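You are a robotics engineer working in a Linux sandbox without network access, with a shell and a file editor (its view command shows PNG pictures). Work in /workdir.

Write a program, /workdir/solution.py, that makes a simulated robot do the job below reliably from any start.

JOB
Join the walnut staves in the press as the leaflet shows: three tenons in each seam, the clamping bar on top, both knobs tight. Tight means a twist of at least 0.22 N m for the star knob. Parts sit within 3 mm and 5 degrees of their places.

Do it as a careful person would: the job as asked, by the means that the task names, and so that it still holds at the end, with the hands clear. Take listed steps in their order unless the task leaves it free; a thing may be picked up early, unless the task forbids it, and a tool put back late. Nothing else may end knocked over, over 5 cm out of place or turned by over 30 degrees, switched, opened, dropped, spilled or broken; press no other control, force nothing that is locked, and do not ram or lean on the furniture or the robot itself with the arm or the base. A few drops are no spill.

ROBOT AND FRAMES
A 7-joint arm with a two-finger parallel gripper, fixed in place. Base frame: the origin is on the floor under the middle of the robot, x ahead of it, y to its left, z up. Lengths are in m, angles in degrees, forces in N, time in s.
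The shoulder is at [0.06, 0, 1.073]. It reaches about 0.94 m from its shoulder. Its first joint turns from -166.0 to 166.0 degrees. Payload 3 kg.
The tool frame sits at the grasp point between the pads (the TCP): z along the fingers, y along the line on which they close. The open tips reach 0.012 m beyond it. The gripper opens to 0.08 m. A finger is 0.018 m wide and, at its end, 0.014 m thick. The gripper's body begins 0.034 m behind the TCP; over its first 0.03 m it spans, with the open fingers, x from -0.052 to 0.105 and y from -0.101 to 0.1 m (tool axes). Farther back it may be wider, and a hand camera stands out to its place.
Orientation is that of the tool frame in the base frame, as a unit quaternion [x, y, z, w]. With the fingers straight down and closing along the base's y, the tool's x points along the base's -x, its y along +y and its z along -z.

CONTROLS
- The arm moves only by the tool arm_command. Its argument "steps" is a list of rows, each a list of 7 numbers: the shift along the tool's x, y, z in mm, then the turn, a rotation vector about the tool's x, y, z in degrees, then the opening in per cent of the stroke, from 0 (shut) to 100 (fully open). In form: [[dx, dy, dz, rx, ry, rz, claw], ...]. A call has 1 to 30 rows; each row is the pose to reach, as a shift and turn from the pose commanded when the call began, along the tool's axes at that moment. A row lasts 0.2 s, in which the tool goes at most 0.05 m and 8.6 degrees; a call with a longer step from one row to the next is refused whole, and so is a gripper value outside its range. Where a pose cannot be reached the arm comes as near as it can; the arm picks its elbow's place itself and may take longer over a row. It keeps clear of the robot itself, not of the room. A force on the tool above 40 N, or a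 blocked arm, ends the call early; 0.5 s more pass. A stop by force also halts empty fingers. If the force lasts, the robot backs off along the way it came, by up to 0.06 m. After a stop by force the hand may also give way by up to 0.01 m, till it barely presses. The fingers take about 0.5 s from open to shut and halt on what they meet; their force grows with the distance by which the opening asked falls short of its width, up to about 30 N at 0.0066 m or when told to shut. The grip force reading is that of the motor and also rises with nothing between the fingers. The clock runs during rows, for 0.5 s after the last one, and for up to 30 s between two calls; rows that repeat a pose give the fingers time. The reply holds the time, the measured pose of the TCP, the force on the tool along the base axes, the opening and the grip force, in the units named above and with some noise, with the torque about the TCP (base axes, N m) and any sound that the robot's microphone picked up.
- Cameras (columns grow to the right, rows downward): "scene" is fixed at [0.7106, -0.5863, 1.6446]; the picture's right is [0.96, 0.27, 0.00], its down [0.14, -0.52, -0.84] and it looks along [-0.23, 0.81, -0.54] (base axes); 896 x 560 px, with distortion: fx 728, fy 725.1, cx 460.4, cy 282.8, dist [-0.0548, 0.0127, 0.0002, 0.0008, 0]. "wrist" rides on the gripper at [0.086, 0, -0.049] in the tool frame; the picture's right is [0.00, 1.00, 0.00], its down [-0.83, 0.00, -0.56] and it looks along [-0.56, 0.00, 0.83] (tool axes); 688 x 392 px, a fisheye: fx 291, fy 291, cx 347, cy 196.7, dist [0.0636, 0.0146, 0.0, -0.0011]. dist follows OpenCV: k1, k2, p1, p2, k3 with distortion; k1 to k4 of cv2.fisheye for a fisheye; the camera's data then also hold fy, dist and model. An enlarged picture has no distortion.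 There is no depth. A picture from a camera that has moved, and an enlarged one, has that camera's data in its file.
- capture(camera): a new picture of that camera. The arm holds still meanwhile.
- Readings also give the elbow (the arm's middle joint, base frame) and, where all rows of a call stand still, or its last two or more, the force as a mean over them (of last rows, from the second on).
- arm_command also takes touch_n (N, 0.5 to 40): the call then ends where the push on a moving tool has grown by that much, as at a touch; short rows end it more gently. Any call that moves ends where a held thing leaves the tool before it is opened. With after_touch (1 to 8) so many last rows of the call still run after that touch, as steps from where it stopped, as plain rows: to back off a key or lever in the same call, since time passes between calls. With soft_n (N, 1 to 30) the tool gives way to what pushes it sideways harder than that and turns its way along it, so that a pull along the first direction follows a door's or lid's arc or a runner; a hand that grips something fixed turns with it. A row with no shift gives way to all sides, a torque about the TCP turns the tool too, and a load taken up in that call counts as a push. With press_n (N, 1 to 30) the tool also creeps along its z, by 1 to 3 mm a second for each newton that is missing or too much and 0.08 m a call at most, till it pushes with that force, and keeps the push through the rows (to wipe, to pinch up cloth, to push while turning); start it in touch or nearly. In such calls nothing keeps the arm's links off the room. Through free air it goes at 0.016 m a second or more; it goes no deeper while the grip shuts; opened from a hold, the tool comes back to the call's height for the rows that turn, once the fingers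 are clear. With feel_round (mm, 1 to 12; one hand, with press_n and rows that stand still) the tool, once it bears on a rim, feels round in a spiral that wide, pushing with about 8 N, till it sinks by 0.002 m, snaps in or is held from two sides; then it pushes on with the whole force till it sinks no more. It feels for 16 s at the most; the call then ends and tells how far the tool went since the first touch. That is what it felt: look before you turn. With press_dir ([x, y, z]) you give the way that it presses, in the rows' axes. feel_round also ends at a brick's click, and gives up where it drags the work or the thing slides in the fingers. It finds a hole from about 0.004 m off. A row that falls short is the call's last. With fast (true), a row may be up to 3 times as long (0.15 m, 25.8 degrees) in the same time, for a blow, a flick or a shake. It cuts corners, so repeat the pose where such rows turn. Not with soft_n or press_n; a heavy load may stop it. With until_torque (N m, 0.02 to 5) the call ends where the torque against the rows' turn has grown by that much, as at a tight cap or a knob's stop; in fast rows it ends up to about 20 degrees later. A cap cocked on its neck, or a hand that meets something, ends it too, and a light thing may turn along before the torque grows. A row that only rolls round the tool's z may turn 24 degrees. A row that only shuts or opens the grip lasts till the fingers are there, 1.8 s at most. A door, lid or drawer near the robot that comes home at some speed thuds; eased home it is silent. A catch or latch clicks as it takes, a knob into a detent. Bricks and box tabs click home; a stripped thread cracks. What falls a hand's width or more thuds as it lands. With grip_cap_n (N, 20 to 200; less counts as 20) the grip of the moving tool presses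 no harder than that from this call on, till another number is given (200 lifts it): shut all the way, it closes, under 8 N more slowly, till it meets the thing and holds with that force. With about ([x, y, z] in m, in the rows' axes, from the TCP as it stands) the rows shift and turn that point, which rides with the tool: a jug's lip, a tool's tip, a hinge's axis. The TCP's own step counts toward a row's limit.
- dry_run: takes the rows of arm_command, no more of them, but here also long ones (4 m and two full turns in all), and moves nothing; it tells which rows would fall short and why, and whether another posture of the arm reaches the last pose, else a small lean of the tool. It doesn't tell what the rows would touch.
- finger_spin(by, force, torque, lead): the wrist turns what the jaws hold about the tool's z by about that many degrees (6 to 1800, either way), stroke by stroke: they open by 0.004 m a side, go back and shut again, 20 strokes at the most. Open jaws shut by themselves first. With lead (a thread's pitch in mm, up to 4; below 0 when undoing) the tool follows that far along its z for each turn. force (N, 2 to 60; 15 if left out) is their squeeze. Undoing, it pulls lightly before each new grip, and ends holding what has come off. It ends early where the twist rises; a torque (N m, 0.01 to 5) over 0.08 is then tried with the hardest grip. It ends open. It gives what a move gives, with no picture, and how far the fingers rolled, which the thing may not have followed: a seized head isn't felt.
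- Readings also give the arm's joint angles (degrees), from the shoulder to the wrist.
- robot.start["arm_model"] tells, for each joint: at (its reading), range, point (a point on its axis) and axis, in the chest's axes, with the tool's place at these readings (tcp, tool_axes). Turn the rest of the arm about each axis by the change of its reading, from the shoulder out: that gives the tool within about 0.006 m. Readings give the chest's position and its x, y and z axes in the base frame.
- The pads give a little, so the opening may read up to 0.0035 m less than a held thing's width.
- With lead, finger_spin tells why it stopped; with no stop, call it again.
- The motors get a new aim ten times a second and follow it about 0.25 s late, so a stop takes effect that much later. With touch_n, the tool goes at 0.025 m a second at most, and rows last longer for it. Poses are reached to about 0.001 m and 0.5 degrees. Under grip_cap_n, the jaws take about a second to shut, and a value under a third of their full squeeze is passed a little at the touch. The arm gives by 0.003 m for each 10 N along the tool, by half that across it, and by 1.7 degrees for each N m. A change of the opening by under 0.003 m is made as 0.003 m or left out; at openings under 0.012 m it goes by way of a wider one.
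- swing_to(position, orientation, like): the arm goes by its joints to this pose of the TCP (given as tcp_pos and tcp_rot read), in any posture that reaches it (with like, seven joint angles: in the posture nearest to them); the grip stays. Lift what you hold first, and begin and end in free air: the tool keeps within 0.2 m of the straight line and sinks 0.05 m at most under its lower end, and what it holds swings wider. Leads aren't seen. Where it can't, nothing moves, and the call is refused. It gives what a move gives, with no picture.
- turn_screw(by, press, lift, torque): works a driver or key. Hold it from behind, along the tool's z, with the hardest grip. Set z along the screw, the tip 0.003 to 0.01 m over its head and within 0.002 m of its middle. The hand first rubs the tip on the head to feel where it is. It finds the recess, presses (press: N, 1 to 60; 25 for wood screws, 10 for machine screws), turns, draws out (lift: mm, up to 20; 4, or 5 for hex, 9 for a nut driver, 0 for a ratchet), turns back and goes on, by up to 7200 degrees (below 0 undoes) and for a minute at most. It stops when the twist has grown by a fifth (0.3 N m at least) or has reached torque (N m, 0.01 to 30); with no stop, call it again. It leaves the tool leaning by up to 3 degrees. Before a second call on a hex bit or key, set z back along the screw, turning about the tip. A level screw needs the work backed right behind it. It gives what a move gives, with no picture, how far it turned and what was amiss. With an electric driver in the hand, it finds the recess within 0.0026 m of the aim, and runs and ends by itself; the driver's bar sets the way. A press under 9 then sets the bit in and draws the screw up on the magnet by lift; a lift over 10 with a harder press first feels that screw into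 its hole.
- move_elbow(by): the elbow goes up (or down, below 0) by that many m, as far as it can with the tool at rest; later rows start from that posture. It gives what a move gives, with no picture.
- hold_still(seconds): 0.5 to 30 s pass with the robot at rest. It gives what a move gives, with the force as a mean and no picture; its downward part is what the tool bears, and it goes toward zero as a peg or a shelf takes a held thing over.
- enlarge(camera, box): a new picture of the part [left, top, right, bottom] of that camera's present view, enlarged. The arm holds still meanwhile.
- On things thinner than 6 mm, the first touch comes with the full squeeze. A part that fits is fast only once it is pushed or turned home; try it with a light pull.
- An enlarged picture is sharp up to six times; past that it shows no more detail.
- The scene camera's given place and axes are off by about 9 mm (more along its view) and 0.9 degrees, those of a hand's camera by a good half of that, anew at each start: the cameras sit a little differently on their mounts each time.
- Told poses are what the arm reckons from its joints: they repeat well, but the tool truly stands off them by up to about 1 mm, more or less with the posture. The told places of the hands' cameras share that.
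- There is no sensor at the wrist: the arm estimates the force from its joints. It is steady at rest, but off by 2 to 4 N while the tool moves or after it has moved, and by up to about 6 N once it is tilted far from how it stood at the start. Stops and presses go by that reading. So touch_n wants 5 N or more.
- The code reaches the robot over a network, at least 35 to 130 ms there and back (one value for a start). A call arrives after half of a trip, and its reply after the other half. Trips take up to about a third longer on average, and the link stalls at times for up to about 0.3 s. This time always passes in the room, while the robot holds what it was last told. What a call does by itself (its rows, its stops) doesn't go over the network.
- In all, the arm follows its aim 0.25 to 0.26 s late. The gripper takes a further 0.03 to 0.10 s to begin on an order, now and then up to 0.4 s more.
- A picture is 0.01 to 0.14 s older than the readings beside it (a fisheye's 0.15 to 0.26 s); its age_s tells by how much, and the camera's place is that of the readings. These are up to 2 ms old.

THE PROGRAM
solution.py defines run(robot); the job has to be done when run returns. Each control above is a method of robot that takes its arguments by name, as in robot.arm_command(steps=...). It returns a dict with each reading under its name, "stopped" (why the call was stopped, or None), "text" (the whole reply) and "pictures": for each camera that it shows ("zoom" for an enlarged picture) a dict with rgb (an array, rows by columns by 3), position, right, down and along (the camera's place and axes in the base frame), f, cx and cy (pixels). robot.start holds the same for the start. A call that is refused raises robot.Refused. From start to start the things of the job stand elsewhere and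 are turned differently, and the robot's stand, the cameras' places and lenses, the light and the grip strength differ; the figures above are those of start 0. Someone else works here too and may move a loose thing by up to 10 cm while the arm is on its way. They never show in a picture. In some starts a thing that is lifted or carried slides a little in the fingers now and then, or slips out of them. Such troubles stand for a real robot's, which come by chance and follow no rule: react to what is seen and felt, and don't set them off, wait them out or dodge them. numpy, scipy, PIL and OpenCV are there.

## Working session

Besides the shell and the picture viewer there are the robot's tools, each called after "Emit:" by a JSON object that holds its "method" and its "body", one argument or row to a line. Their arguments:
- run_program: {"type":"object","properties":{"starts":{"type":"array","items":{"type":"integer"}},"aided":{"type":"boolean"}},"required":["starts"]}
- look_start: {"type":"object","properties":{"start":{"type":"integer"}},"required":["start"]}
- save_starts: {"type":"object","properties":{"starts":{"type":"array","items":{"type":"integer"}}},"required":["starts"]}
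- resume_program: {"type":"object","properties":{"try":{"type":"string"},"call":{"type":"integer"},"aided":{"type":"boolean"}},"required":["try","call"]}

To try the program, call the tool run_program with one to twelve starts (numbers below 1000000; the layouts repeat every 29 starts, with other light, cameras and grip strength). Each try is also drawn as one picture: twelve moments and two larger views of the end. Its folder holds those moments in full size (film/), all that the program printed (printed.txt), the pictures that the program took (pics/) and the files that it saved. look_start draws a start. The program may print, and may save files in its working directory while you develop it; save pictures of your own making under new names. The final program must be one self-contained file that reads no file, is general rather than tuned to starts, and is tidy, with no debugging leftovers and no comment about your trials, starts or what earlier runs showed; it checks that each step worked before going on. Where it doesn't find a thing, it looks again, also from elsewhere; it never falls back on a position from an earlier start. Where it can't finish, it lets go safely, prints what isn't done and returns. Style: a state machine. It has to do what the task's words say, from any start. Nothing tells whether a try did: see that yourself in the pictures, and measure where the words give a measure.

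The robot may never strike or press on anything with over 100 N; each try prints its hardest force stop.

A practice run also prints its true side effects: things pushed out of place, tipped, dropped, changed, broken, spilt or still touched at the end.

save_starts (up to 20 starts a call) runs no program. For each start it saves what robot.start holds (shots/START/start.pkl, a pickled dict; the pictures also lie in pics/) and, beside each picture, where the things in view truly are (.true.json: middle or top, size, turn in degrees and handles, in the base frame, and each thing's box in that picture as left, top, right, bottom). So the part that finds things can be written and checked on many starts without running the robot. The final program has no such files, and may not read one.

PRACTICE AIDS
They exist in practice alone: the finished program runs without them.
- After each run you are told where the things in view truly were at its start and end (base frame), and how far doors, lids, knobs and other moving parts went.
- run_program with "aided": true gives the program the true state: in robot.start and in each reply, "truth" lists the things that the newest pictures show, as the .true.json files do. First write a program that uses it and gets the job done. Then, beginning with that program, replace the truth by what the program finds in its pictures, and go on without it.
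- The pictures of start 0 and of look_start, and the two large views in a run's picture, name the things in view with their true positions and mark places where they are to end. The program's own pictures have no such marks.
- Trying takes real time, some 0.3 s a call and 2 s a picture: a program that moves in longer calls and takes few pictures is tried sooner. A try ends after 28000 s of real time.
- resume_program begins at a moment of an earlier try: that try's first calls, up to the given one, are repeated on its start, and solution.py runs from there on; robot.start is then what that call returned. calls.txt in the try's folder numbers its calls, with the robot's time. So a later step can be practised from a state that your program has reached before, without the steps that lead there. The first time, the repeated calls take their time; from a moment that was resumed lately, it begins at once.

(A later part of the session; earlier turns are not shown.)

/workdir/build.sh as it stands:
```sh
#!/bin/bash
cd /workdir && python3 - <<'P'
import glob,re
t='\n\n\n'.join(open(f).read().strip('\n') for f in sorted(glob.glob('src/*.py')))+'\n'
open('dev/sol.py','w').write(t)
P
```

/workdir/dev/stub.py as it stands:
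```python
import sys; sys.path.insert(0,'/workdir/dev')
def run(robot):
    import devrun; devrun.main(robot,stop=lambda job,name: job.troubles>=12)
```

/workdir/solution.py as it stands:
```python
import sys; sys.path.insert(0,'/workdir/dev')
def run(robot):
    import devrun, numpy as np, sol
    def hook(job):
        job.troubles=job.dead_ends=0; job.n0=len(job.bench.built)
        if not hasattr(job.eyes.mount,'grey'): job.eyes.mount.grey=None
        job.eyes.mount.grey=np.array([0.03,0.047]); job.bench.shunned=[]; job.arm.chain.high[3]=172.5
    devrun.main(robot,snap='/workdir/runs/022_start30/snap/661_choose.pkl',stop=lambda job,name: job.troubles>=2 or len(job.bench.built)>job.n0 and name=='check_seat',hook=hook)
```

```bash
cd /workdir; cat src/60_bench.py
```

```text
# ---------------------------------------------------------------- the bench and what is on it


class Kind:
    """A sort of part: its shape, size, colour, and the turn about its upright after which it looks the same."""

    def __init__(self, name, shape, size, material, period=180.0):
        self.name, self.shape, self.material, self.period = name, shape, material, period
        self.length, self.width, self.height = size
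        self.is_long = self.length > 4 * self.width
        self.centre = shift(z=-self.height / 2)
        self.turned_over = self.centre @ turn(y=180) @ inverse(self.centre)


STAVE_SIZE = (STAVE_LENGTH, STAVE_THICKNESS, STAVE_HEIGHT)
FIRST_STAVE = Kind("first outer stave", stave_shape(above=True, below=False), STAVE_SIZE, walnut)
INNER_STAVE = Kind("inner stave", stave_shape(above=True, below=True), STAVE_SIZE, walnut)
LAST_STAVE = Kind("last outer stave", stave_shape(above=False, below=True), STAVE_SIZE, walnut)
MORTISED_STAVE = Kind("stave with mortises", FIRST_STAVE.shape, STAVE_SIZE, walnut)
TENON = Kind("tenon", tenon_shape(), (TENON_WIDTH, TENON_THICKNESS, TENON_LENGTH), beech)
BAR = Kind("bar", bar_shape(), (BAR_LENGTH, BAR_WIDTH, BAR_HEIGHT), maple)
KNOB = Kind("knob", knob_shape(), (34 * MM, 34 * MM, KNOB_HEIGHT), orange, 60.0)
RACK = Kind("rack", rack_shape(), (RACK_LENGTH, RACK_WIDTH, RACK_HEIGHT), maple)
STAVES = (FIRST_STAVE, INNER_STAVE, LAST_STAVE, MORTISED_STAVE)
PLAIN = (LAST_STAVE, BAR)
REVERSIBLE = (INNER_STAVE, TENON, BAR)

# The bench and its surroundings in the press's frame, whose y points away from the robot.
BENCH_LOW, BENCH_HIGH = np.array([-0.6, -0.25]), np.array([0.6, 0.385])
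SURROUNDINGS = np.array([((-1.5, -0.27, -0.5), (0.62, 0.6, -PRESS_HEIGHT)),    # the top
                         ((-1.5, -0.27, -0.5), (-0.68, 0.6, 0.05)),            # things on the next bench
                         ((-1.5, 0.35, -0.5), (1.5, 0.6, 1.5)),                # the wall and the window
                         ((0.65, -0.03, -0.5), (1.2, 0.6, 1.0))])              # the extractor
LEAFLET_LINE = shift(0, 0.165, -PRESS_HEIGHT) @ turn(x=LEAFLET_RISE)


class Part(Body):
    """A part of some kind. One that has fallen may lie in any way, and keeps the views in which it was found."""

    def __init__(self, kind, pose, sightings=()):
        super().__init__(kind.shape, pose)
        self.kind, self.sightings = kind, sightings

    def become(self, kind):
        self.kind, self.shape = kind, kind.shape

    def middle(self):
        return self.pose @ self.kind.centre

    def outline(self, margin=0.0):
        return box_points(self.middle(), np.array([self.kind.length, self.kind.width, self.kind.height]) / 2 + margin)


def resting(kind, pose):
    """A part's pose, raised or lowered till it touches the bench."""
    return raised(pose, TABLE - apply(pose, kind.shape.point)[:, 2].min())


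def obstacle(pose, boxes):
    """A body that is only kept clear of."""
    shape = Shape()
    shape.bulk = np.array(boxes)
    return Body(shape, pose)


STANDING = (20 * MM, 20 * MM, 0.4 * MM, 0.08, 0.08, 10.0)
IN_HAND = (5 * MM, 0.5 * MM, 3 * MM, 1.0, 2.0, 1.0)
GOOD_FIT, SURE_FIT = 0.55, 0.68
SPOT_HEIGHT, PAD_GIVE = 5 * MM, 1.2 * MM


def fit_standing(part, views, others, doubt=4 * MM, tolerance=0.6 * MM):
    """Fits a part that stands on a level surface to the views; tells how well it then agrees with them."""
    turning = min(math.degrees(doubt / part.shape.radius), part.kind.period / 4)
    search(part, views, (doubt, doubt, 0, 0, 0, turning), others)
    if part.kind.is_long:
        refine({part: (part.pose.copy(), STANDING)}, views, others, reaches=(2 * MM,))
        search(part, views, (3 * doubt, 0, 0, 0, 0, 0), others)
    refine({part: (part.pose.copy(), STANDING)}, views, others)
    return quality_of(part, views, others, tolerance)


def fit_freely(part, views, others):
    """Fits a part that may lie in any way to the views. One that nearly lies on a face does so, if they allow it."""
    turning = math.degrees(1 * MM / part.shape.radius)
    search(part, views, (1 * MM,) * 3 + (turning,) * 3, others)
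    refine({part: (part.pose.copy(), (3 * MM,) * 3 + (5.0,) * 3)}, views, others)
    axis = max(np.vstack([part.pose.T[:3, :3], -part.pose.T[:3, :3]]), key=lambda axis: axis[2])
    if axis[2] > 0.95:
        middle = shift(*part.middle()[:3, 3])
        level = Part(part.kind, middle @ turn(*np.degrees(np.cross(axis, UP))) @ inverse(middle) @ part.pose)
        refine({level: (level.pose.copy(), in_own_axes((3 * MM,) * 3 + (0.08, 0.08, 5.0), level.pose))}, views, others)
        if quality_of(level, views, others) > quality_of(part, views, others) - 0.05:
            part.pose = level.pose


def fit_in_hand(part, view):
    """Fits a held part, which may have slid between the pads, to a view; tells whether that has worked.

    Where the view shows neither an end nor a mortise of a long part, the grip is taken to be where it was along it.
    """
    before, trials = part.pose, []
    rocking = 7.0 if part.kind is KNOB else 0.3
    for slide in itertools.product((0, 6, -6, 12, -12), (0, 4, 8, -4), (0, 8, -8, 16, -16, 24, -24)):
        part.pose = shift(slide[0] * MM, 0, slide[1] * MM) @ turn(y=slide[2]) @ before
        search(part, [view], in_own_axes((2 * MM, 0.3 * MM, 1.5 * MM, rocking, 2.5, rocking), part.pose))
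        refine({part: (part.pose.copy(), in_own_axes(IN_HAND, part.pose))}, [view])
        if part.kind.is_long and agreement(part, [view], tags=["end", "mortise"])[1] < 8:
            part.pose = part.pose @ shift(inverse(part.pose)[0, 3] - inverse(before)[0, 3])
        trials.append((evidence(part, view) - 0.03 * np.linalg.norm((part.pose - before)[:3, 3]) / MM, part.pose))
    part.pose = max(trials, key=lambda trial: trial[0])[1]
    if agreement(part, [view])[0] > 0.75:
        return True
    part.pose = before
    return False


def hang_angle(tenon):
    """By how much a tenon in the hand points from the fingers' direction toward the tool's x."""
    return wrap(math.degrees(math.atan2(tenon.pose[0, 2], tenon.pose[2, 2])), 180)


def fit_swung(tenon, view):
    """Fits a tenon that was taken by its edges to a view. It may have swung, or rolled as far as onto its faces."""
    across = (view.opening + PAD_GIVE - TENON_THICKNESS) / (TENON_WIDTH - TENON_THICKNESS)
    roll, before, trials = math.degrees(math.acos(np.clip(across, 0, 1))), tenon.pose, []
    middle = apply(before, TENON.centre[:3, 3]) * [1, 0, 1]
    for hang, way, slide in itertools.product(range(-90, 90, 15), (1, -1), ((0, 0, 0), (6, 0, 0), (-6, 0, 0), (0, 0, -6))):
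        tenon.pose = shift(*middle + MM * np.array(slide)) @ turn(y=hang) @ FINGERS_DOWN @ turn(z=90 + way * roll) @ inverse(TENON.centre)
        search(tenon, [view], in_own_axes((2 * MM, 0.5 * MM, 2 * MM, 2.0, 5.0, 2.0), tenon.pose) + [0, 0, 0, 0, 0, 3])
        refine({tenon: (tenon.pose.copy(), (3 * MM,) * 3 + (5.0,) * 3)}, [view])
        trials.append((evidence(tenon, view), tenon.pose))
    tenon.pose = max(trials, key=lambda trial: trial[0])[1]
    if agreement(tenon, [view])[0] > GOOD_FIT:
        return True
    tenon.pose = before
    return False


def quality_of(part, views, others, tolerance=0.6 * MM):
    """How well the views confirm a part's pose, from 0 to 1. Its ends have to be confirmed as well."""
    share, count = agreement(part, views, others, tolerance=tolerance)
    end_share, end_count = agreement(part, views, others, ["end"], 1.5 * tolerance)
    return min(share * min(1.0, count / (0.15 * len(part.shape.point))), end_share + 0.2 if end_count > 3 else 1.0)


def colour_share(part, views, others):
    """How much of what the views show at a part's place has the colour of its material."""
    size = np.array([part.kind.length, part.kind.width, part.kind.height])
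    points = np.vstack([box_points(part.middle(), size * inset) for inset in (0.2, 0.35)])
    shares = np.concatenate([sample(colour_image(view, part.kind.material), view.pixels(points[None]))[0, view.sees(points, others)]
                             for view in views])
    return shares.mean() if len(shares) else 0.0


def find_parts(kind, count, views, frame, half, known):
    """Up to count parts of a kind that stand on the bench within half of the frame, the clearest first."""
    top = TABLE + kind.height
    plan = Plan(views, kind.material, frame, half, (top - 0.5 * kind.height, top))
    for body in known:
        plan.blank(body)
    found = []
    for _ in range(count):
        trials = []
        for pose in plan.rectangles(kind.length, kind.width, 4, kind.period):
            part = Part(kind, pose)
            quality = fit_standing(part, views, [*known, *found], tolerance=1 * MM)
            trials.append((1.0 if kind is KNOB else quality, part))
            if trials[-1][0] > 0.85:
                break
        quality, part = max(trials, key=lambda trial: trial[0], default=(0, None))
        if quality < (SURE_FIT if kind.is_long else GOOD_FIT):
            break
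        found.append(part)
        plan.blank(part)
    return found


def silhouette(kind, view, spot, known):
    """The outline pixels of what has a kind of part's colour near a spot."""
    reach = (kind.shape.radius + 0.015) * view.scale(spot)
    near = [outline for outline in patches(view, kind.material, known)
            if np.linalg.norm(outline.mean(axis=0) - view.pixels(spot)) < reach]
    return [pixel for outline in near if cv2.contourArea(outline) > 0.2 * cv2.contourArea(near[0]) for pixel in outline]


def poses_by_silhouette(kind, spot, views, known):
    """Poses at which a part near a spot would have the silhouettes that the views show in its colour."""
    ways, points = circle(1.0, 16).T, apply(inverse(kind.centre), kind.shape.point[::2])
    outlines = [silhouette(kind, view, spot, known) for view in views]
    if not all(outlines):
        return
    extents = [(np.array(outline) @ ways).max(axis=0) for outline in outlines]
    scales = [view.scale(spot) * MM for view in views]

    def misfit(twist, start):
        placed = apply(start @ from_twist(twist), points)
        return np.concatenate([((view.pixels(placed) @ ways).max(axis=0) - extent) / scale
                               for view, extent, scale in zip(views, extents, scales)])

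    for tilt in ((0, 0), (45, 0), (90, 0), (0, 45), (0, 90), *([(135, 0), (180, 0)] if kind is KNOB else [])):
        starts = [upright(*spot, yaw) @ turn(*tilt) for yaw in range(0, 360, 30)]
        fits = [least_squares(misfit, np.zeros(6), x_scale=[MM] * 3 + [3] * 3, loss="soft_l1", max_nfev=20, args=[start])
                for start in starts]
        start, fit = min(zip(starts, fits), key=lambda pair: pair[1].cost)
        yield start @ from_twist(fit.x) @ inverse(kind.centre)


def poses_at_rest(kind, spot, views, others):
    """Poses at which a small part that rests on a face, on the level at a spot, matches the edges in the views."""
    level = spot[2] - SPOT_HEIGHT if spot[2] > TABLE + 2 * SPOT_HEIGHT else TABLE
    for tilt, yaw in itertools.product((0, 180 if kind is KNOB else 90), np.arange(0, kind.period, 15)):
        part = Part(kind, raised(resting(kind, upright(*spot, yaw) @ turn(x=tilt) @ inverse(kind.centre)), level - TABLE))
        for size in (1.0, 0.3):
            search(part, views, size * in_own_axes((6 * MM, 6 * MM, 0.7 * MM, 0, 0, 7.0), part.pose), others)
        yield part.pose


def find_fallen(kind, spot, views, known, others):
    """A part of a kind that lies in any way near a spot, or None."""
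    parts = []
    for pose in [*poses_by_silhouette(kind, spot, views, known), *(() if kind.is_long else poses_at_rest(kind, spot, views, others))]:
        poses = sorted([pose, pose @ kind.turned_over], key=lean_of)
        parts += [Part(kind, pose, views) for pose in (poses[:1] if kind in REVERSIBLE else poses)]
    for part in parts:
        fit_freely(part, views, others)
    parts = [part for part in parts if quality_of(part, views, others) > SURE_FIT and colour_share(part, views, others) > 0.5]
    return max(parts, key=lambda part: quality_of(part, views, others, 0.3 * MM), default=None)


def brightness(view, points):
    return sample(view.contrast_image(0.7), view.pixels(points))[..., 0]


def mortise_darkness(stave, views, others):
    """How much darker than the wood a stave's top is at the places of mortises (as a logarithm)."""
    places = MORTISE_PITCH * np.arange(-1, 2)[:, None] + np.array([0, 4, -4, 25, -25]) * MM
    points = apply(stave.pose, places[..., None] * [1, 0, 0])
    steps = []
    for view in views:
        light = brightness(view, points)
        seen = view.sees(points.reshape(-1, 3) + 1 * MM * UP, others).reshape(places.shape).all(axis=1)
        steps += list((light[:, 3:].mean(axis=1) - light[:, :3].mean(axis=1))[seen])
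    return float(np.median(steps)) if steps else math.nan


def tick_points(stave, lower):
    """Sample points across the places of a stave's six upper or lower chalk ticks: tick, height, offset."""
    side, place, height, offset = np.meshgrid((1, -1), (-1, 0, 1), np.linspace(3, 10, 8), np.linspace(-4, 4, 41), indexing="ij")
    points = np.stack([place * MORTISE_PITCH + offset * MM, side * STAVE_THICKNESS / 2,
                       height * MM - STAVE_HEIGHT if lower else -height * MM], axis=-1)
    return apply(stave.pose, points.reshape(6, 8, 41, 3))


def tick_ratios(stave, view, others):
    """For each upper chalk tick that the view shows clearly, how the tick below it compares."""
    ratios = []
    for pair in zip(tick_points(stave, False), tick_points(stave, True)):
        if all(view.sees(points[::7, ::20].reshape(-1, 3), [stave, *others]).all() for points in pair):
            profiles = [brightness(view, points).mean(axis=0) for points in pair]
            upper, lower = (np.max(profile[12:29] - (profile[4:21] + profile[20:37]) / 2) for profile in profiles)
            if upper > 0.05:
                ratios.append(lower / upper)
    return ratios


def job_steps():
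    """The parts in the leaflet's order, each with its place in the press's frame."""
    steps = []
    for level, kind in enumerate((FIRST_STAVE, INNER_STAVE, INNER_STAVE, LAST_STAVE), 1):
        top = level * STAVE_HEIGHT
        steps.append((kind, shift(z=top)))
        if kind is not LAST_STAVE:
            steps += [(TENON, shift(place * MORTISE_PITCH, 0, top + TENON_OUT)) for place in (-1, 0, 1)]
    steps.append((BAR, shift(z=top + BAR_HEIGHT)))
    return steps + [(KNOB, shift(end * ROD_PLACE, 0, ROD_HEIGHT + KNOB_HEIGHT - KNOB_CATCH)) for end in (-1, 1)]


KNOB_CATCH = 7.5 * MM
STEPS = job_steps()
BAR_STEP = len(STEPS) - 3


class Bench:
    """What is known of the things on the bench: the loose parts, the built ones in their order, and doubtful places."""

    def __init__(self, press, shoulder):
        self.press = press
        self.leaflet = None
        self.back = obstacle(press.pose @ LEAFLET_LINE, [((-0.6, 0, -0.12), (0.6, LEAFLET_HEIGHT, 0.015))])
        self.surroundings = obstacle(press.pose, SURROUNDINGS)
        self.robot = obstacle(shift(*shoulder), [((-0.2, -0.13, -0.6), (0.11, 0.13, 0.12))])
        self.rack = self.held = None
        self.loose, self.built, self.shunned = [], [], []

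    def things(self, *without):
        things = [self.press, self.leaflet, self.rack, *self.loose, *self.built]
        return [thing for thing in things if thing is not None and thing not in without]

    def obstacles(self, *without):
        """All that the arm has to keep clear of; while the leaflet is not found, it may be anywhere along the back."""
        fixed = [self.surroundings, self.robot, *self.shunned] + ([] if self.leaflet else [self.back])
        return [thing for thing in fixed if thing not in without] + self.things(*without)

    def in_view(self, *without):
        """All that may hide something from a camera."""
        return self.things(*without) + [part for part in [self.held] if part not in (None, *without)]

    def lookalikes(self, kind):
        """The known things that have a kind of part's colour, or pictures of it."""
        alike = [thing for thing in self.things(self.press, self.leaflet) if thing.kind.material is kind.material]
        return alike + [self.leaflet or self.back] + ([self.press] if kind.material is maple else [])

    def missing(self):
        """The parts that are still needed, and neither on the bench nor in the hand."""
        needed = collections.Counter(kind for kind, _ in STEPS[len(self.built):])
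        return needed - collections.Counter(part.kind for part in (*self.loose, self.held) if part)

    def sort_outer_staves(self, views):
        """An outer stave that stands upside down has been taken for the other one."""
        for seen, kind in itertools.permutations((FIRST_STAVE, LAST_STAVE)):
            staves = [part for part in self.loose if part.kind is seen]
            if self.missing()[kind] and len(staves) > len(self.turns().get(seen, ())):
                self.forget(staves[-1])
                self.loose.append(Part(kind, staves[-1].pose @ kind.turned_over, views))

    def in_rack(self, part):
        return (part.kind is TENON and self.rack is not None and lean_of(part.pose) < 10
                and min(np.linalg.norm((self.rack.pose @ slot - part.pose)[:3, 3]) for slot in RACK_SLOTS) < 0.012)

    def forget(self, part):
        """Strikes off a thing that is not where it was, but keeps clear of its place. The rack goes with its tenons."""
        gone = [other for other in self.loose if other is part or part is self.rack and self.in_rack(other)]
        self.loose = [other for other in self.loose if other not in gone]
        self.shunned += [part]
        if part is self.rack:
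            self.rack = None

    def take(self, part, tool):
        self.loose.remove(part)
        self.held, part.held, part.pose, part.sightings = part, True, inverse(tool) @ part.pose, ()

    def put(self, tool, among):
        """The held part comes to stand where it is, among the loose or the built parts: upright, if it nearly is so."""
        part, pose = self.held, tool @ self.held.pose
        if lean_of(pose) < 45:
            pose = upright(*pose[:3, 3], yaw_of(pose))
        self.held, part.held, part.pose = None, False, pose if among is self.built else resting(part.kind, pose)
        among.append(part)

    def local(self, pose):
        return inverse(self.press.pose) @ pose

    def support(self):
        """The newest stave, with the place that it should have."""
        staves = [(part, place) for part, (kind, place) in zip(self.built, STEPS) if kind in STAVES]
        return staves[-1] if staves else (self.press, np.eye(4))

    def turns(self):
        """The steps that are still to do, by the kind of part that they take."""
        turns = {}
        for step in range(len(self.built), len(STEPS)):
            turns.setdefault(STEPS[step][0], []).append(step)
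        return turns

    def foreseen(self, step, *without):
        """The obstacles that there will be when a step is due."""
        turns = self.turns()
        gone = [part for part in self.loose if turns.get(part.kind, [step])[-1] < step]
        coming = [Part(kind, self.press.pose @ place) for kind, place in STEPS[len(self.built):step]]
        return self.obstacles(*gone, *without) + coming

    def on_top(self, points, margin=0.0):
        """Whether all the points lie over the bench top, that far from its edges."""
        points = apply(inverse(self.press.pose), points)[..., :2]
        return bool(np.all((points > BENCH_LOW + margin) & (points < BENCH_HIGH - margin)))
```

```bash
cd /workdir; cp -r src dev/src_v4; cat > dev/drops.json <<'E'
{"100": {"0": [0.1,0,0], "14":[0.2,0,0]},
"101": {"4": [0.3,0,0], "13":[0.1,0,0]},
"102": {"2": [0.1,0,0], "12":[0.15,0,0]},
"103": {"5": [0.3,0,0], "15":[0.1,0,0]},
"104": {"8": [0.05,0,0], "13":[0.4,0,0]},
"105": {"1": [0.5,0,0], "14":[0.5,0,0]},
"106": {"4": [0.6,0,0], "10":[0.05,0,0]},
"107": {"12": [0.5,0,0], "7":[0.2,0,0]}}
E
cp dev/stub.py solution.py; ./build.sh
```

```text
(no output)
```

Emit:
{"method": "run_program", "body": {
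  "starts": [100,101,102,103,104,105,106,107]
}}

```text
start 100: the program ran to its end; ended at 1374 s after 564 calls; force stops 0; side effects: none; picture: runs/027_start100/film.png
truly, at the start (base frame, m): outer walnut stave middle [0.501, 0.46, 0.768], turned -1.0 degrees; small loose tenon middle [0.384, -0.115, 0.772], turned -82.0 degrees; small loose tenon middle [0.431, -0.108, 0.772], turned -82.0 degrees; small loose tenon middle [0.479, -0.101, 0.772], turned -82.0 degrees; inner walnut stave middle [0.513, 0.681, 0.768], turned 13.0 degrees; small loose tenon middle [0.39, -0.156, 0.772], turned -82.0 degrees; small loose tenon middle [0.437, -0.149, 0.772], turned -82.0 degrees; small loose tenon middle [0.485, -0.142, 0.772], turned -82.0 degrees; inner walnut stave middle [0.514, -0.038, 0.768], turned 3.0 degrees; small loose tenon middle [0.396, -0.198, 0.772], turned -82.0 degrees; small loose tenon middle [0.443, -0.191, 0.772], turned -82.0 degrees; small loose tenon middle [0.491, -0.184, 0.772], turned -82.0 degrees; outer walnut stave middle [0.506, 0.57, 0.768], turned -1.0 degrees; maple clamping bar middle [0.444, 0.195, 0.751], turned -94.0 degrees; star knob middle [0.36, 0.176, 0.751], turned -156.0 degrees; star knob middle [0.369, 0.365, 0.751], turned -16.0 degrees
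truly, at the end (base frame, m): outer walnut stave middle [0.562, 0.21, 0.786], turned -90.0 degrees; inner walnut stave middle [0.563, 0.209, 0.898], turned -90.0 degrees; inner walnut stave middle [0.562, 0.21, 0.842], turned -90.0 degrees; outer walnut stave middle [0.562, 0.21, 0.954], turned -90.0 degrees; maple clamping bar middle [0.562, 0.211, 0.993], turned -90.0 degrees; star knob middle [0.562, 0.384, 1.015], turned -101.0 degrees; star knob middle [0.562, 0.036, 1.015], turned -24.0 degrees
Trouble in state carry: the first outer stave has left the fingers
Trouble in state check_seat: the first outer stave does not sit in its place
Trouble in state carry: the knob has left the fingers
Trouble in state check_knob: the knob is not on its rod
The panel is joined and both knobs are tight.
real 964s, of that in calls 832s, 564 calls
sim time 1373.9

start 101: the program ran to its end; ended at 1706 s after 713 calls; force stops 0; side effects: none; picture: runs/027_start101/film.png
truly, at the start (base frame, m): outer walnut stave middle [0.153, 0.601, 0.768], turned -147.0 degrees; small loose tenon middle [0.54, 0.165, 0.772], turned -82.0 degrees; small loose tenon middle [0.588, 0.172, 0.772], turned -82.0 degrees; small loose tenon middle [0.635, 0.178, 0.772], turned -82.0 degrees; inner walnut stave middle [-0.004, 0.788, 0.768], turned -157.0 degrees; small loose tenon middle [0.546, 0.124, 0.772], turned -82.0 degrees; small loose tenon middle [0.593, 0.13, 0.772], turned -82.0 degrees; small loose tenon middle [0.641, 0.136, 0.772], turned -82.0 degrees; inner walnut stave middle [0.502, 0.219, 0.768], turned 47.0 degrees; small loose tenon middle [0.551, 0.082, 0.772], turned -82.0 degrees; small loose tenon middle [0.599, 0.088, 0.772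], turned -82.0 degrees; small loose tenon middle [0.646, 0.095, 0.772], turned -82.0 degrees; outer walnut stave middle [0.083, 0.634, 0.768], turned 45.0 degrees; maple clamping bar middle [0.3, 0.362, 0.751], turned -48.0 degrees; star knob middle [-0.033, 0.597, 0.751], turned -152.0 degrees; star knob middle [0.482, 0.531, 0.751], turned -139.0 degrees
truly, at the end (base frame, m): outer walnut stave middle [0.355, 0.44, 0.786], turned 135.0 degrees; inner walnut stave middle [0.354, 0.441, 0.842], turned 135.0 degrees; inner walnut stave middle [0.355, 0.441, 0.898], turned -45.0 degrees; outer walnut stave middle [0.355, 0.44, 0.954], turned -45.0 degrees; maple clamping bar middle [0.354, 0.44, 0.993], turned 135.0 degrees; star knob middle [0.478, 0.317, 1.015], turned 179.0 degrees; star knob middle [0.232, 0.563, 1.015], turned -127.0 degrees
Trouble in state carry: the inner stave has left the fingers
Trouble in state check_seat: the inner stave does not sit in its place
Trouble in state carry: the bar has left the fingers
Trouble in state check_seat: the bar does not sit in its place
The panel is joined and both knobs are tight.
real 1148s, of that in calls 970s, 713 calls
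sim time 1706.3

start 102: the program ran to its end; ended at 1693 s after 711 calls; force stops 0; side effects: none; picture: runs/027_start102/film.png
truly, at the start (base frame, m): outer walnut stave middle [0.084, 0.599, 0.768], turned 58.0 degrees; small loose tenon middle [0.469, 0.219, 0.772], turned -79.0 degrees; small loose tenon middle [0.516, 0.228, 0.772], turned -79.0 degrees; small loose tenon middle [0.563, 0.237, 0.772], turned -79.0 degrees; inner walnut stave middle [-0.044, 0.769, 0.768], turned 7.0 degrees; small loose tenon middle [0.477, 0.178, 0.772], turned -79.0 degrees; small loose tenon middle [0.524, 0.187, 0.772], turned -79.0 degrees; small loose tenon middle [0.571, 0.196, 0.772], turned -79.0 degrees; inner walnut stave middle [0.404, 0.096, 0.768], turned -51.0 degrees; small loose tenon middle [0.484, 0.137, 0.772], turned -79.0 degrees; small loose tenon middle [0.532, 0.146, 0.772], turned -79.0 degrees; small loose tenon middle [0.579, 0.155, 0.772], turned -79.0 degrees; outer walnut stave middle [0.056, 0.682, 0.768], turned 46.0 degrees; maple clamping bar middle [0.246, 0.372, 0.751], turned 131.0 degrees; star knob middle [0.409, 0.625, 0.751], turned -125.0 degrees; star knob middle [0.48, 0.476, 0.751], turned 120.0 degrees
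truly, at the end (base frame, m): outer walnut stave middle [0.32, 0.475, 0.786], turned -45.0 degrees; inner walnut stave middle [0.32, 0.475, 0.898], turned -45.0 degrees; inner walnut stave middle [0.32, 0.475, 0.842], turned -45.0 degrees; outer walnut stave middle [0.321, 0.475, 0.954], turned -45.0 degrees; maple clamping bar middle [0.321, 0.475, 0.993], turned 135.0 degrees; star knob middle [0.443, 0.352, 1.015], turned -108.0 degrees; star knob middle [0.196, 0.598, 1.015], turned -146.0 degrees
Trouble in state carry: the tenon has left the fingers
Trouble in state check_seat: the tenon does not sit in its place
Trouble in state carry: the last outer stave has left the fingers
Trouble in state check_seat: the last outer stave does not sit in its place
The panel is joined and both knobs are tight.
real 1154s, of that in calls 935s, 711 calls
sim time 1693.1

start 103: the program ran to its end; ended at 1531 s after 659 calls; force stops 1, the hardest at 41 N; side effects: none; picture: runs/027_start103/film.png
truly, at the start (base frame, m): outer walnut stave middle [0.114, 0.652, 0.768], turned 50.0 degrees; small loose tenon middle [0.591, 0.296, 0.772], turned -41.0 degrees; small loose tenon middle [0.623, 0.332, 0.772], turned -41.0 degrees; small loose tenon middle [0.655, 0.368, 0.772], turned -41.0 degrees; inner walnut stave middle [0.007, 0.801, 0.768], turned 24.0 degrees; small loose tenon middle [0.623, 0.268, 0.772], turned -41.0 degrees; small loose tenon middle [0.655, 0.304, 0.772], turned -41.0 degrees; small loose tenon middle [0.686, 0.34, 0.772], turned -41.0 degrees; inner walnut stave middle [0.54, 0.099, 0.768], turned 152.0 degrees; small loose tenon middle [0.654, 0.24, 0.772], turned -41.0 degrees; small loose tenon middle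 [0.686, 0.276, 0.772], turned -41.0 degrees; small loose tenon middle [0.718, 0.313, 0.772], turned -41.0 degrees; outer walnut stave middle [0.083, 0.705, 0.768], turned 45.0 degrees; maple clamping bar middle [0.268, 0.448, 0.751], turned -45.0 degrees; star knob middle [0.212, 0.379, 0.751], turned 20.0 degrees; star knob middle [0.424, 0.263, 0.751], turned 90.0 degrees
truly, at the end (base frame, m): outer walnut stave middle [0.355, 0.51, 0.786], turned -45.0 degrees; inner walnut stave middle [0.356, 0.511, 0.898], turned -45.0 degrees; inner walnut stave middle [0.355, 0.511, 0.842], turned 135.0 degrees; outer walnut stave middle [0.356, 0.511, 0.954], turned -45.0 degrees; maple clamping bar middle [0.355, 0.511, 0.993], turned -45.0 degrees; star knob middle [0.478, 0.387, 1.015], turned 14.0 degrees; star knob middle [0.232, 0.634, 1.015], turned 135.0 degrees
Trouble in state carry: the tenon has left the fingers
Trouble in state check_seat: the tenon does not sit in its place
Trouble in state upend: the arm was stopped: stopped in row 6: the force on the tool passed its limit at 41 N (the readings are from after the stop); the commanded pose is now the measured one
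Trouble in state carry: the knob has left the fingers
Trouble in state check_knob: the knob is not on its rod
The panel is joined and both knobs are tight.
real 1032s, of that in calls 884s, 659 calls
sim time 1531.1

start 104: the program ran to its end; ended at 1097 s after 604 calls; force stops 0; side effects: none; picture: runs/027_start104/film.png
truly, at the start (base frame, m): outer walnut stave middle [0.236, 0.623, 0.768], turned 45.0 degrees; small loose tenon middle [0.609, 0.145, 0.772], turned -51.0 degrees; small loose tenon middle [0.646, 0.175, 0.772], turned -51.0 degrees; small loose tenon middle [0.684, 0.206, 0.772], turned -51.0 degrees; inner walnut stave middle [0.089, 0.753, 0.768], turned 28.0 degrees; small loose tenon middle [0.635, 0.113, 0.772], turned -51.0 degrees; small loose tenon middle [0.673, 0.143, 0.772], turned -51.0 degrees; small loose tenon middle [0.71, 0.173, 0.772], turned -51.0 degrees; inner walnut stave middle [0.62, 0.269, 0.768], turned 48.0 degrees; small loose tenon middle [0.662, 0.08, 0.772], turned -51.0 degrees; small loose tenon middle [0.699, 0.11, 0.772], turned -51.0 degrees; small loose tenon middle [0.736, 0.14, 0.772], turned -51.0 degrees; outer walnut stave middle [0.207, 0.695, 0.768], turned 44.0 degrees; maple clamping bar middle [0.348, 0.414, 0.751], turned -46.0 degrees; star knob middle [0.242, 0.414, 0.751], turned 110.0 degrees; star knob middle [0.515, 0.1, 0.751], turned 55.0 degrees
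truly, at the end (base frame, m): outer walnut stave middle [0.461, 0.475, 0.786], turned -45.0 degrees; small loose tenon middle [0.541, 0.562, 0.744], turned -142.0 degrees; inner walnut stave middle [0.46, 0.475, 0.842], turned -45.0 degrees; small loose tenon middle [0.531, 0.404, 0.869], turned -45.0 degrees; small loose tenon middle [0.461, 0.475, 0.869], turned -45.0 degrees; small loose tenon middle [0.39, 0.546, 0.869], turned 135.0 degrees; inner walnut stave middle [0.609, 0.257, 0.768], turned 47.0 degrees; outer walnut stave middle [0.207, 0.695, 0.768], turned 44.0 degrees; maple clamping bar middle [0.33, 0.408, 0.751], turned -46.0 degrees; star knob middle [0.242, 0.414, 0.751], turned 110.0 degrees; star knob middle [0.515, 0.1, 0.751], turned 55.0 degrees
Trouble in state carry: the inner stave has left the fingers
Trouble in state check_seat: the tenon does not sit in its place
Trouble in state check_seat: the tenon does not sit in its place
Trouble in state check_seat: the tenon does not sit in its place
Trouble in state choose: no tenon is within the hand's reach
Trouble in state choose: no tenon is to be found
Trouble in state choose: no tenon is to be found
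Not fitted: tenon, tenon, tenon, last outer stave, bar, knob, knob
The knobs are not tight.
real 781s, of that in calls 625s, 604 calls
sim time 1096.7

start 105: the program ran to its end; ended at 1429 s after 578 calls; force stops 0; side effects: none; picture: runs/027_start105/film.png
truly, at the start (base frame, m): outer walnut stave middle [0.469, 0.316, 0.768], turned -174.0 degrees; small loose tenon middle [0.454, -0.292, 0.772], turned -107.0 degrees; small loose tenon middle [0.5, -0.305, 0.772], turned -107.0 degrees; small loose tenon middle [0.546, -0.319, 0.772], turned -107.0 degrees; inner walnut stave middle [0.5, 0.49, 0.768], turned 156.0 degrees; small loose tenon middle [0.441, -0.332, 0.772], turned -107.0 degrees; small loose tenon middle [0.487, -0.346, 0.772], turned -107.0 degrees; small loose tenon middle [0.533, -0.36, 0.772], turned -107.0 degrees; inner walnut stave middle [0.538, -0.19, 0.768], turned -6.0 degrees; small loose tenon middle [0.429, -0.372, 0.772], turned -107.0 degrees; small loose tenon middle [0.475, -0.386, 0.772], turned -107.0 degrees; small loose tenon middle [0.521, -0.4, 0.772], turned -107.0 degrees; outer walnut stave middle [0.507, 0.388, 0.768], turned 0.0 degrees; maple clamping bar middle [0.464, 0.075, 0.751], turned -88.0 degrees; star knob middle [0.396, 0.246, 0.751], turned -51.0 degrees; star knob middle [0.373, 0.104, 0.751], turned -113.0 degrees
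truly, at the end (base frame, m): outer walnut stave middle [0.562, 0.059, 0.786], turned 90.0 degrees; inner walnut stave middle [0.562, 0.06, 0.898], turned 90.0 degrees; inner walnut stave middle [0.563, 0.06, 0.842], turned -90.0 degrees; outer walnut stave middle [0.562, 0.06, 0.954], turned -90.0 degrees; maple clamping bar middle [0.563, 0.06, 0.993], turned 90.0 degrees; star knob middle [0.562, -0.114, 1.015], turned -8.0 degrees; star knob middle [0.562, 0.234, 1.015], turned -30.0 degrees
Trouble in state carry: the tenon has left the fingers
Trouble in state check_seat: the tenon does not sit in its place
Trouble in state carry: the knob has left the fingers
Trouble in state check_knob: the knob is not on its rod
The panel is joined and both knobs are tight.
real 967s, of that in calls 831s, 578 calls
sim time 1428.8

start 106: the program ran to its end; ended at 1743 s after 769 calls; force stops 0; side effects: none; picture: runs/027_start106/film.png
truly, at the start (base frame, m): outer walnut stave middle [0.591, 0.302, 0.768], turned -8.0 degrees; small loose tenon middle [0.6, -0.254, 0.772], turned -124.0 degrees; small loose tenon middle [0.64, -0.281, 0.772], turned -124.0 degrees; small loose tenon middle [0.68, -0.308, 0.772], turned -124.0 degrees; inner walnut stave middle [0.583, 0.551, 0.768], turned -14.0 degrees; small loose tenon middle [0.577, -0.289, 0.772], turned -124.0 degrees; small loose tenon middle [0.616, -0.316, 0.772], turned -124.0 degrees; small loose tenon middle [0.656, -0.343, 0.772], turned -124.0 degrees; inner walnut stave middle [0.575, -0.181, 0.768], turned -4.0 degrees; small loose tenon middle [0.553, -0.323, 0.772], turned -124.0 degrees; small loose tenon middle [0.593, -0.351, 0.772], turned -124.0 degrees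; small loose tenon middle [0.632, -0.378, 0.772], turned -124.0 degrees; outer walnut stave middle [0.575, 0.409, 0.768], turned 3.0 degrees; maple clamping bar middle [0.682, 0.059, 0.751], turned -91.0 degrees; star knob middle [0.508, -0.033, 0.751], turned 127.0 degrees; star knob middle [0.493, 0.052, 0.751], turned 80.0 degrees
truly, at the end (base frame, m): outer walnut stave middle [0.612, 0.06, 0.786], turned -90.0 degrees; inner walnut stave middle [0.612, 0.06, 0.842], turned -90.0 degrees; inner walnut stave middle [0.612, 0.059, 0.898], turned -90.0 degrees; outer walnut stave middle [0.611, 0.06, 0.954], turned -90.0 degrees; maple clamping bar middle [0.611, 0.061, 0.993], turned 90.0 degrees; star knob middle [0.612, -0.114, 1.015], turned -45.0 degrees; star knob middle [0.612, 0.234, 1.015], turned 51.0 degrees
Trouble in state carry: the inner stave has left the fingers
Trouble in state check_seat: the inner stave does not sit in its place
Trouble in state carry: the tenon has left the fingers
Trouble in state check_seat: the tenon does not sit in its place
The panel is joined and both knobs are tight.
real 1168s, of that in calls 985s, 769 calls
sim time 1742.6

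start 107: the program ran to its end; ended at 1207 s after 647 calls; force stops 0; side effects: pn stave3 on the floor; picture: runs/027_start107/film.png
truly, at the start (base frame, m): outer walnut stave middle [0.158, 0.68, 0.768], turned 50.0 degrees; small loose tenon middle [0.609, 0.266, 0.772], turned -67.0 degrees; small loose tenon middle [0.654, 0.285, 0.772], turned -67.0 degrees; small loose tenon middle [0.698, 0.303, 0.772], turned -67.0 degrees; inner walnut stave middle [0.006, 0.796, 0.768], turned 40.0 degrees; small loose tenon middle [0.625, 0.228, 0.772], turned -67.0 degrees; small loose tenon middle [0.67, 0.246, 0.772], turned -67.0 degrees; small loose tenon middle [0.714, 0.265, 0.772], turned -67.0 degrees; inner walnut stave middle [0.496, 0.274, 0.768], turned -138.0 degrees; small loose tenon middle [0.642, 0.189, 0.772], turned -67.0 degrees; small loose tenon middle [0.686, 0.207, 0.772], turned -67.0 degrees; small loose tenon middle [0.73, 0.226, 0.772], turned -67.0 degrees; outer walnut stave middle [0.061, 0.698, 0.768], turned 51.0 degrees; maple clamping bar middle [0.288, 0.447, 0.751], turned -48.0 degrees; star knob middle [0.124, 0.433, 0.751], turned 161.0 degrees; star knob middle [0.25, 0.33, 0.751], turned 104.0 degrees
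truly, at the end (base frame, m): outer walnut stave middle [0.355, 0.51, 0.786], turned -45.0 degrees; small loose tenon middle [0.427, 0.44, 0.925], turned -45.0 degrees; small loose tenon middle [0.356, 0.51, 0.925], turned -45.0 degrees; small loose tenon middle [0.284, 0.582, 0.925], turned 135.0 degrees; inner walnut stave middle [0.356, 0.511, 0.898], turned -45.0 degrees; inner walnut stave middle [0.355, 0.511, 0.842], turned 135.0 degrees; outer walnut stave middle [-0.26, 0.438, 0.028], turned 137.0 degrees; maple clamping bar middle [0.272, 0.391, 0.751], turned -48.0 degrees; star knob middle [0.178, 0.425, 0.751], turned -173.0 degrees; star knob middle [0.25, 0.33, 0.751], turned 104.0 degrees
Trouble in state carry: the tenon has left the fingers
Trouble in state check_seat: the tenon does not sit in its place
Trouble in state carry: the last outer stave has left the fingers
Trouble in state check_seat: the last outer stave does not sit in its place
Trouble in state choose: no last outer stave is to be found
Trouble in state choose: no last outer stave is to be found
Trouble in state choose: no last outer stave is to be found
Not fitted: last outer stave, bar, knob, knob
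The knobs are not tight.
real 837s, of that in calls 686s, 647 calls
sim time 1206.5
```

```bash
cd /workdir; cat dev/lg; ls runs/027_start104; W=170 dev/lg 027_start104 0 2000 'DROP|Trouble|trouble|STATE' | tail -70
```

```text
#!/bin/bash
# lg run [from-call] [to-call] [grep]: compact log
f=$(ls -d /workdir/runs/$1 /workdir/runs/$1* 2>/dev/null | sort | head -1)/log.txt
awk -v a=${2:-0} -v b=${3:-99999} '{n=substr($1,2)+0; if ($0 !~ /^\[[0-9]/ || (n>=a && n<=b)) print}' $f | sed 's/np.float64//g; s/  */ /g; s/\[ /[/g; s/ \]/]/g; s/-0\.\([] ]\)/0\1/g; s/\.\([] ]\)/\1/g' | grep -E "${4:-.}" | cut -c1-${W:-190}
calls.txt
film
film.png
log.txt
ov
pics
printed.txt
rec.pkl
snap
solution.py
[262 517s] DROP inner stave [258.4 -46.2 151.6 0.5 0.5 92.4] 1
```

View /workdir/runs/027_start104/film.png

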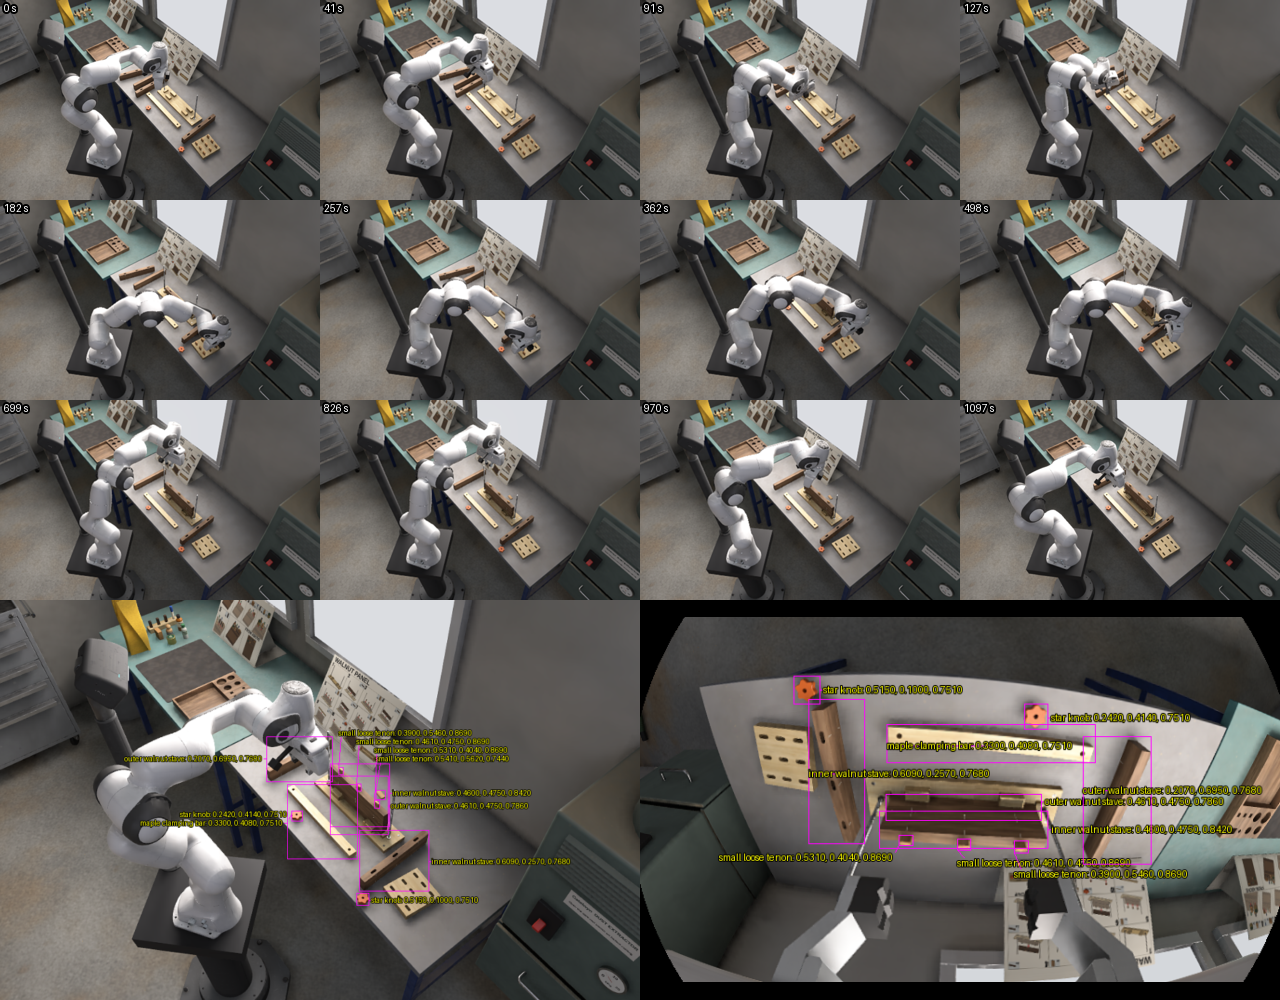

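```bash
cd /workdir; W=200 dev/lg 027_start104 255 330 | head -70
```

```text
[255 503s] confirm True [257.8 -33.9 37.6 0 -0.1 92.6] 1.0
[255 503s] grasp
[256 508s] touch [-0.6 0.4 0.5 -0.3 -0.3 0.2] F [-0.3, -0.6, 0.6] w 0.0384
[257 510s] lift
[258 511s] check_load
[259 511s] load True [-0.22 0.03 0.29 0.39 0.28 0.06] [0.98 105] w 0.0238
[259 511s] carry
[259 511s] deliver seat [0 0 168 0 0 180] lean 0 slant 1 sw 0.0 miny -210.0
[262 517s] DROP inner stave [258.4 -46.2 151.6 0.5 0.5 92.4] 1
[263 518s] stop: heard: thud F [-0.1, 0.2, -0.8] w 0.054 at [259.2 -63.7 135.5]
[268 530s] TROUBLE carry the inner stave has left the fingers
[268 530s] recover
[270 533s] check_seat
[271 533s] built [0.5 1.9 165.8 0.6 -0.7 -179.8] True 0.56
[271 533s] choose
[271 533s] errand seat tenon Face at [347.6 -34.9 35 -0.2 -0.1 173.5] lean0 o0 slant0 l0 sw0 m1.0 cost0.0 -> [-100 0 187.2 0 0 0]
[271 533s] approach
[276 545s] confirm True [346.6 -33.2 34.9 -0.2 -0.1 174.1] 0.98
[276 545s] grasp
[277 549s] touch [0.1 -0.1 -0.8 0.1 -0.1 0.4] F [0.7, -1.2, -0.2] w 0.022
[278 551s] lift
[279 552s] check_load
[280 552s] load True [-0.81 -0.12 -1.82 0.71 -0.01 0.19] [0.99 69] w 0.0074
[280 552s] carry
[280 552s] deliver seat [-100 0 187.2 0 0 0] lean 0 slant 1 sw 0.0 miny -135.0
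[285 567s] aim
[286 567s] load True [-1 -0.05 -1.93 0.48 -0.17 0.07] [1 69] w 0.0074
[286 567s] seat
[288 573s] touch [0.2 0.4 0.2 0 0.1 -0.2] F [0.1, 0.2, -0.4] w 0.0074
[289 574s] stop: heard: thud F [0.1, 0.2, -0.3] w 0.0214 at [-98.3 1.3 179]
[290 576s] check_seat
[297 584s] built [-99.5 1.8 184.2 -0.5 -0.4 0.2] False 0.03
[297 584s] TROUBLE check_seat the tenon does not sit in its place
[297 584s] recover
[298 586s] survey
[314 605s] leaflet [-325.7 167.7 -10 60 0.4 1.3]
[314 605s] stock last outer stave [-335.4 -23.7 38.2 0.1 0.2 89.2] 1.0
[314 605s] stock knob [303.9 -227.2 5.1 0 0 -20.2] 0.68
[314 605s] stock knob [-112.2 -198.3 5.7 0 0 -25.1] 0.79
[314 605s] stock bar [-46.2 -139.9 3.3 0.4 0.1 179.2] 1.0
[314 605s] stock rack [383.8 -86.1 7.6 -0.3 -0.2 174] 0.99
[317 611s] rack [383.9 -86.3 7.4 -0.3 -0.1 173.9] [(0.95), (0.96)]
```

```bash
cd /workdir; W=200 dev/lg 027_start107 0 2000 'DROP'; cat dev/devrun.py
```

```text
[235 490s] DROP tenon [390.9 -128 137.2 0.5 0.9 157.4] 1
[422 853s] DROP last outer stave [-157.1 -169.7 209 0.3 -0.1 44.1] 1
"""dev harness: logging, snapshots, resume"""
import sys,os,io,pickle,time,traceback,functools
import numpy as np, cv2
import rec, sol, dbg
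from sol import *
from dbg import mm, overlay
KINDS={k.name:k for k in vars(sol).values() if isinstance(k,Kind)}
LOG=open('log.txt','w')
class G: robot=None; job=None; base=0; t=0; reply={}; depth=0; quiet=0
def ncalls(): return G.base+len(G.robot.calls)
def log(*a): print(f'[{ncalls()} {G.t:.0f}s]',*a,file=LOG,flush=True)
class Pk(pickle.Pickler):
    def persistent_id(s,o):
        if o is G.robot: return 'robot'
        if isinstance(o,Kind): return 'K'+o.name
        if isinstance(o,Shape):
            for k in KINDS.values():
                if k.shape is o: return 'S'+k.name
class Un(pickle.Unpickler):
    def persistent_load(s,i): return G.robot if i=='robot' else KINDS[i[1:]] if i[0]=='K' else KINDS[i[1:]].shape
def loc(p):
    b=G.job.bench or getattr(G,'bench',None)
    return np.round(mm(twist_of(b.local(p) if b else p)),1)
def pos(part):
    if part.held: return 'held',np.round(mm(twist_of(G.job.errand.grip.hold@part.pose)),2)
    return loc(part.pose)
def describe(e):
    g=e.grip; t=g.on(e.part.pose); l=twist_of(g.lean)[3]
    return f'{e.way} {e.part.kind.name} {type(g).__name__[:4]} at {loc(e.part.pose)} lean{lean_of(e.part.pose):.0f} o{g.hold[0,3]*1000:.0f} slant{slant_of(t):.0f} l{l:.0f} sw{e.swivel:.0f} m{e.margins} cost{g.cost:.1f} -> {e.goal is not None and loc(e.goal)}'
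def after(owner,name,fn):
    if not hasattr(owner,name): return
    f=getattr(owner,name)
    @functools.wraps(f)
    def w(*a,**k):
        r=f(*a,**k)
        try: fn(r,*a,**k)
        except Exception: log('LOGERR',name,traceback.format_exc())
        return r
    setattr(owner,name,w)
def save(name,view,bodies,others=()):
    os.makedirs('ov',exist_ok=True); cv2.imwrite(f'ov/{ncalls()}_{name}.jpg',overlay(view,bodies,others))
def install():
    def noted(r,arm,reply):
        G.t=reply['time_s']; G.reply=reply
        if G.robot.calls and G.job and (reply['stopped'] or reply.get('heard')): log('      stop:',(reply['stopped'] or '')[:150],'heard:',reply.get('heard'),'F',reply['force'],'w',reply['width'],'at',loc(arm.pose)[:3])
    after(Arm,'note',noted)
    def shot(v,*a,**k): G.view=v
    after(Eyes,'shoot',shot)
    def bench(r,b,*a): G.bench=b
    after(Bench,'__init__',bench)
    after(Arm,'touch',lambda r,arm,*g,**k: log('    touch',np.round(mm(twist_of(inverse(g[-1])@arm.pose)),1),'F',G.reply['force'],'w',arm.width))
    after(Arm,'press',lambda r,arm,*g,**k: log('    press',k,np.round(mm(twist_of(inverse(G.job.seat_pose)@arm.pose@G.job.bench.held.pose)),1) if G.job.bench.held and G.job.seat_pose is not None else '','F',G.reply['force'],'w',arm.width))
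    after(Lookout,'calibrate',lambda r,s,v: log('    mounts',np.round(mm(twist_of(s.eyes.mount.error)),1),mm(twist_of(s.bench.press.pose))))
    after(Lookout,'find_leaflet',lambda r,s,v: log('    leaflet',s.bench.leaflet and loc(s.bench.leaflet.pose)))
    after(Lookout,'take_stock',lambda r,s,v: [log('    stock',p.kind.name,loc(p.pose),round(quality_of(p,v,s.bench.in_view(p),MM),2)) for p in [*s.bench.loose,s.bench.rack] if p and not s.bench.in_rack(p)])
    after(sol,'tick_ratios',lambda r,st,v,o: (log('    ticks',np.round(r,2)),save('id',v,[st],o)))
    after(Lookout,'inspect_rack',lambda r,s: log('    rack',s.bench.rack and loc(s.bench.rack.pose),[round(quality_of(p,[G.view],s.bench.in_view(p),0.4*MM),2) for p in s.bench.loose if p.kind is TENON]))
    def conf(r,s,p,*a): o=s.bench.in_view(p); log('    confirm',r,loc(p.pose),round(quality_of(p,[G.view],o),2)); save('confirm',G.view,[p],o)
    after(Lookout,'confirm',conf)
    def load(r,p,v): log('    load',r,pos(p)[1],np.round(agreement(p,[v]),2),'w',v.opening,*([round(hang_angle(p))] if isinstance(G.job.errand.grip,EdgeGrip) else [])); save('load',v,[p])
    after(sol,'fit_in_hand',load); after(sol,'fit_swung',load)
    def ends(r,s): p=s.bench.held; log('    ends',pos(p)[1],np.round(agreement(p,[G.view],s.bench.things(),'end',0.7*MM),2)); save('ends',G.view,[p],s.bench.things())
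    after(Arm,'twist_after',lambda r,arm,a: log('    twist',a,round(r,2),'w',arm.width))
    def built(r,s,p,*a): log('    built',loc(p.pose),r,round(quality_of(p,[G.view],s.bench.in_view(p)),2)); save('built',G.view,[p],s.bench.in_view(p))
    after(Lookout,'measure_built',built); after(Lookout,'measure_knob',built)
    def fallen(r,kind,spot,views,known,others):
        log('    fallen',kind.name,loc(shift(*spot))[:3],r and (loc(r.pose),round(lean_of(r.pose)),round(quality_of(r,views,others),2)))
        for i,v in enumerate(views): save(f'fallen{i}',v,[r] if r else [],others)
    after(sol,'find_fallen',fallen)
    after(Planner,'delivery',lambda r,s,e,a: log('    deliver',e.way,loc(e.goal),'lean',round(lean_of(e.goal)),'slant',round(slant_of(r.goal)),'sw',r.swivel,'joints'*bool(r.postures),'miny',min([loc(p)[1] for p in r.poses]+[0])))
    after(Planner,'next_errand',lambda r,s: log('    errand',r and describe(r)))
    try:
        import devmore; devmore.install(sys.modules[__name__])
    except ImportError: pass
    for name,f in list(vars(Job).items()):
        if callable(f) and f.__code__.co_argcount==1 and name not in('report','check_grip'):
            def make(name,f):
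                @functools.wraps(f)
                def w(s):
                    if G.depth: return f(s)
                    os.makedirs('snap',exist_ok=True)
                    with open(f'snap/{ncalls()}_{name}.pkl','wb') as o: Pk(o).dump((s,name,ncalls()))
                    t=time.process_time(); log(name); G.depth=1
                    try: return f(s)
                    except (Trouble,G.robot.Refused) as e: log('TROUBLE',name,e); raise
                    except Exception: log('TROUBLE',traceback.format_exc()); raise
                    finally:
                        G.depth=0
                        if time.process_time()-t>6: log(f'    cpu {time.process_time()-t:.0f}s')
                        if G.stop and G.stop(s,name): raise SystemExit
                return w
            setattr(Job,name,make(name,f))
def load_snap(path):
    return Un(open(path,'rb')).load()
def main(robot,snap=None,stop=None,hook=None):
    G.robot=r=rec.Recorder(robot); G.stop=stop; install()
    try:
        if snap:
            job,name,G.base=load_snap(snap); G.job=job; job.arm.note(robot.start) if 'tcp_pos' in robot.start else None
            name=(hook and hook(job)) or name
            job.run(getattr(job,name))
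        else:
            G.job=job=Job(r); job.run(job.calibrate)
    except SystemExit: print('stopped on purpose')
    except Exception: traceback.print_exc(file=sys.stdout); log(traceback.format_exc())
    finally: r.save(); print('sim time',G.t)
```

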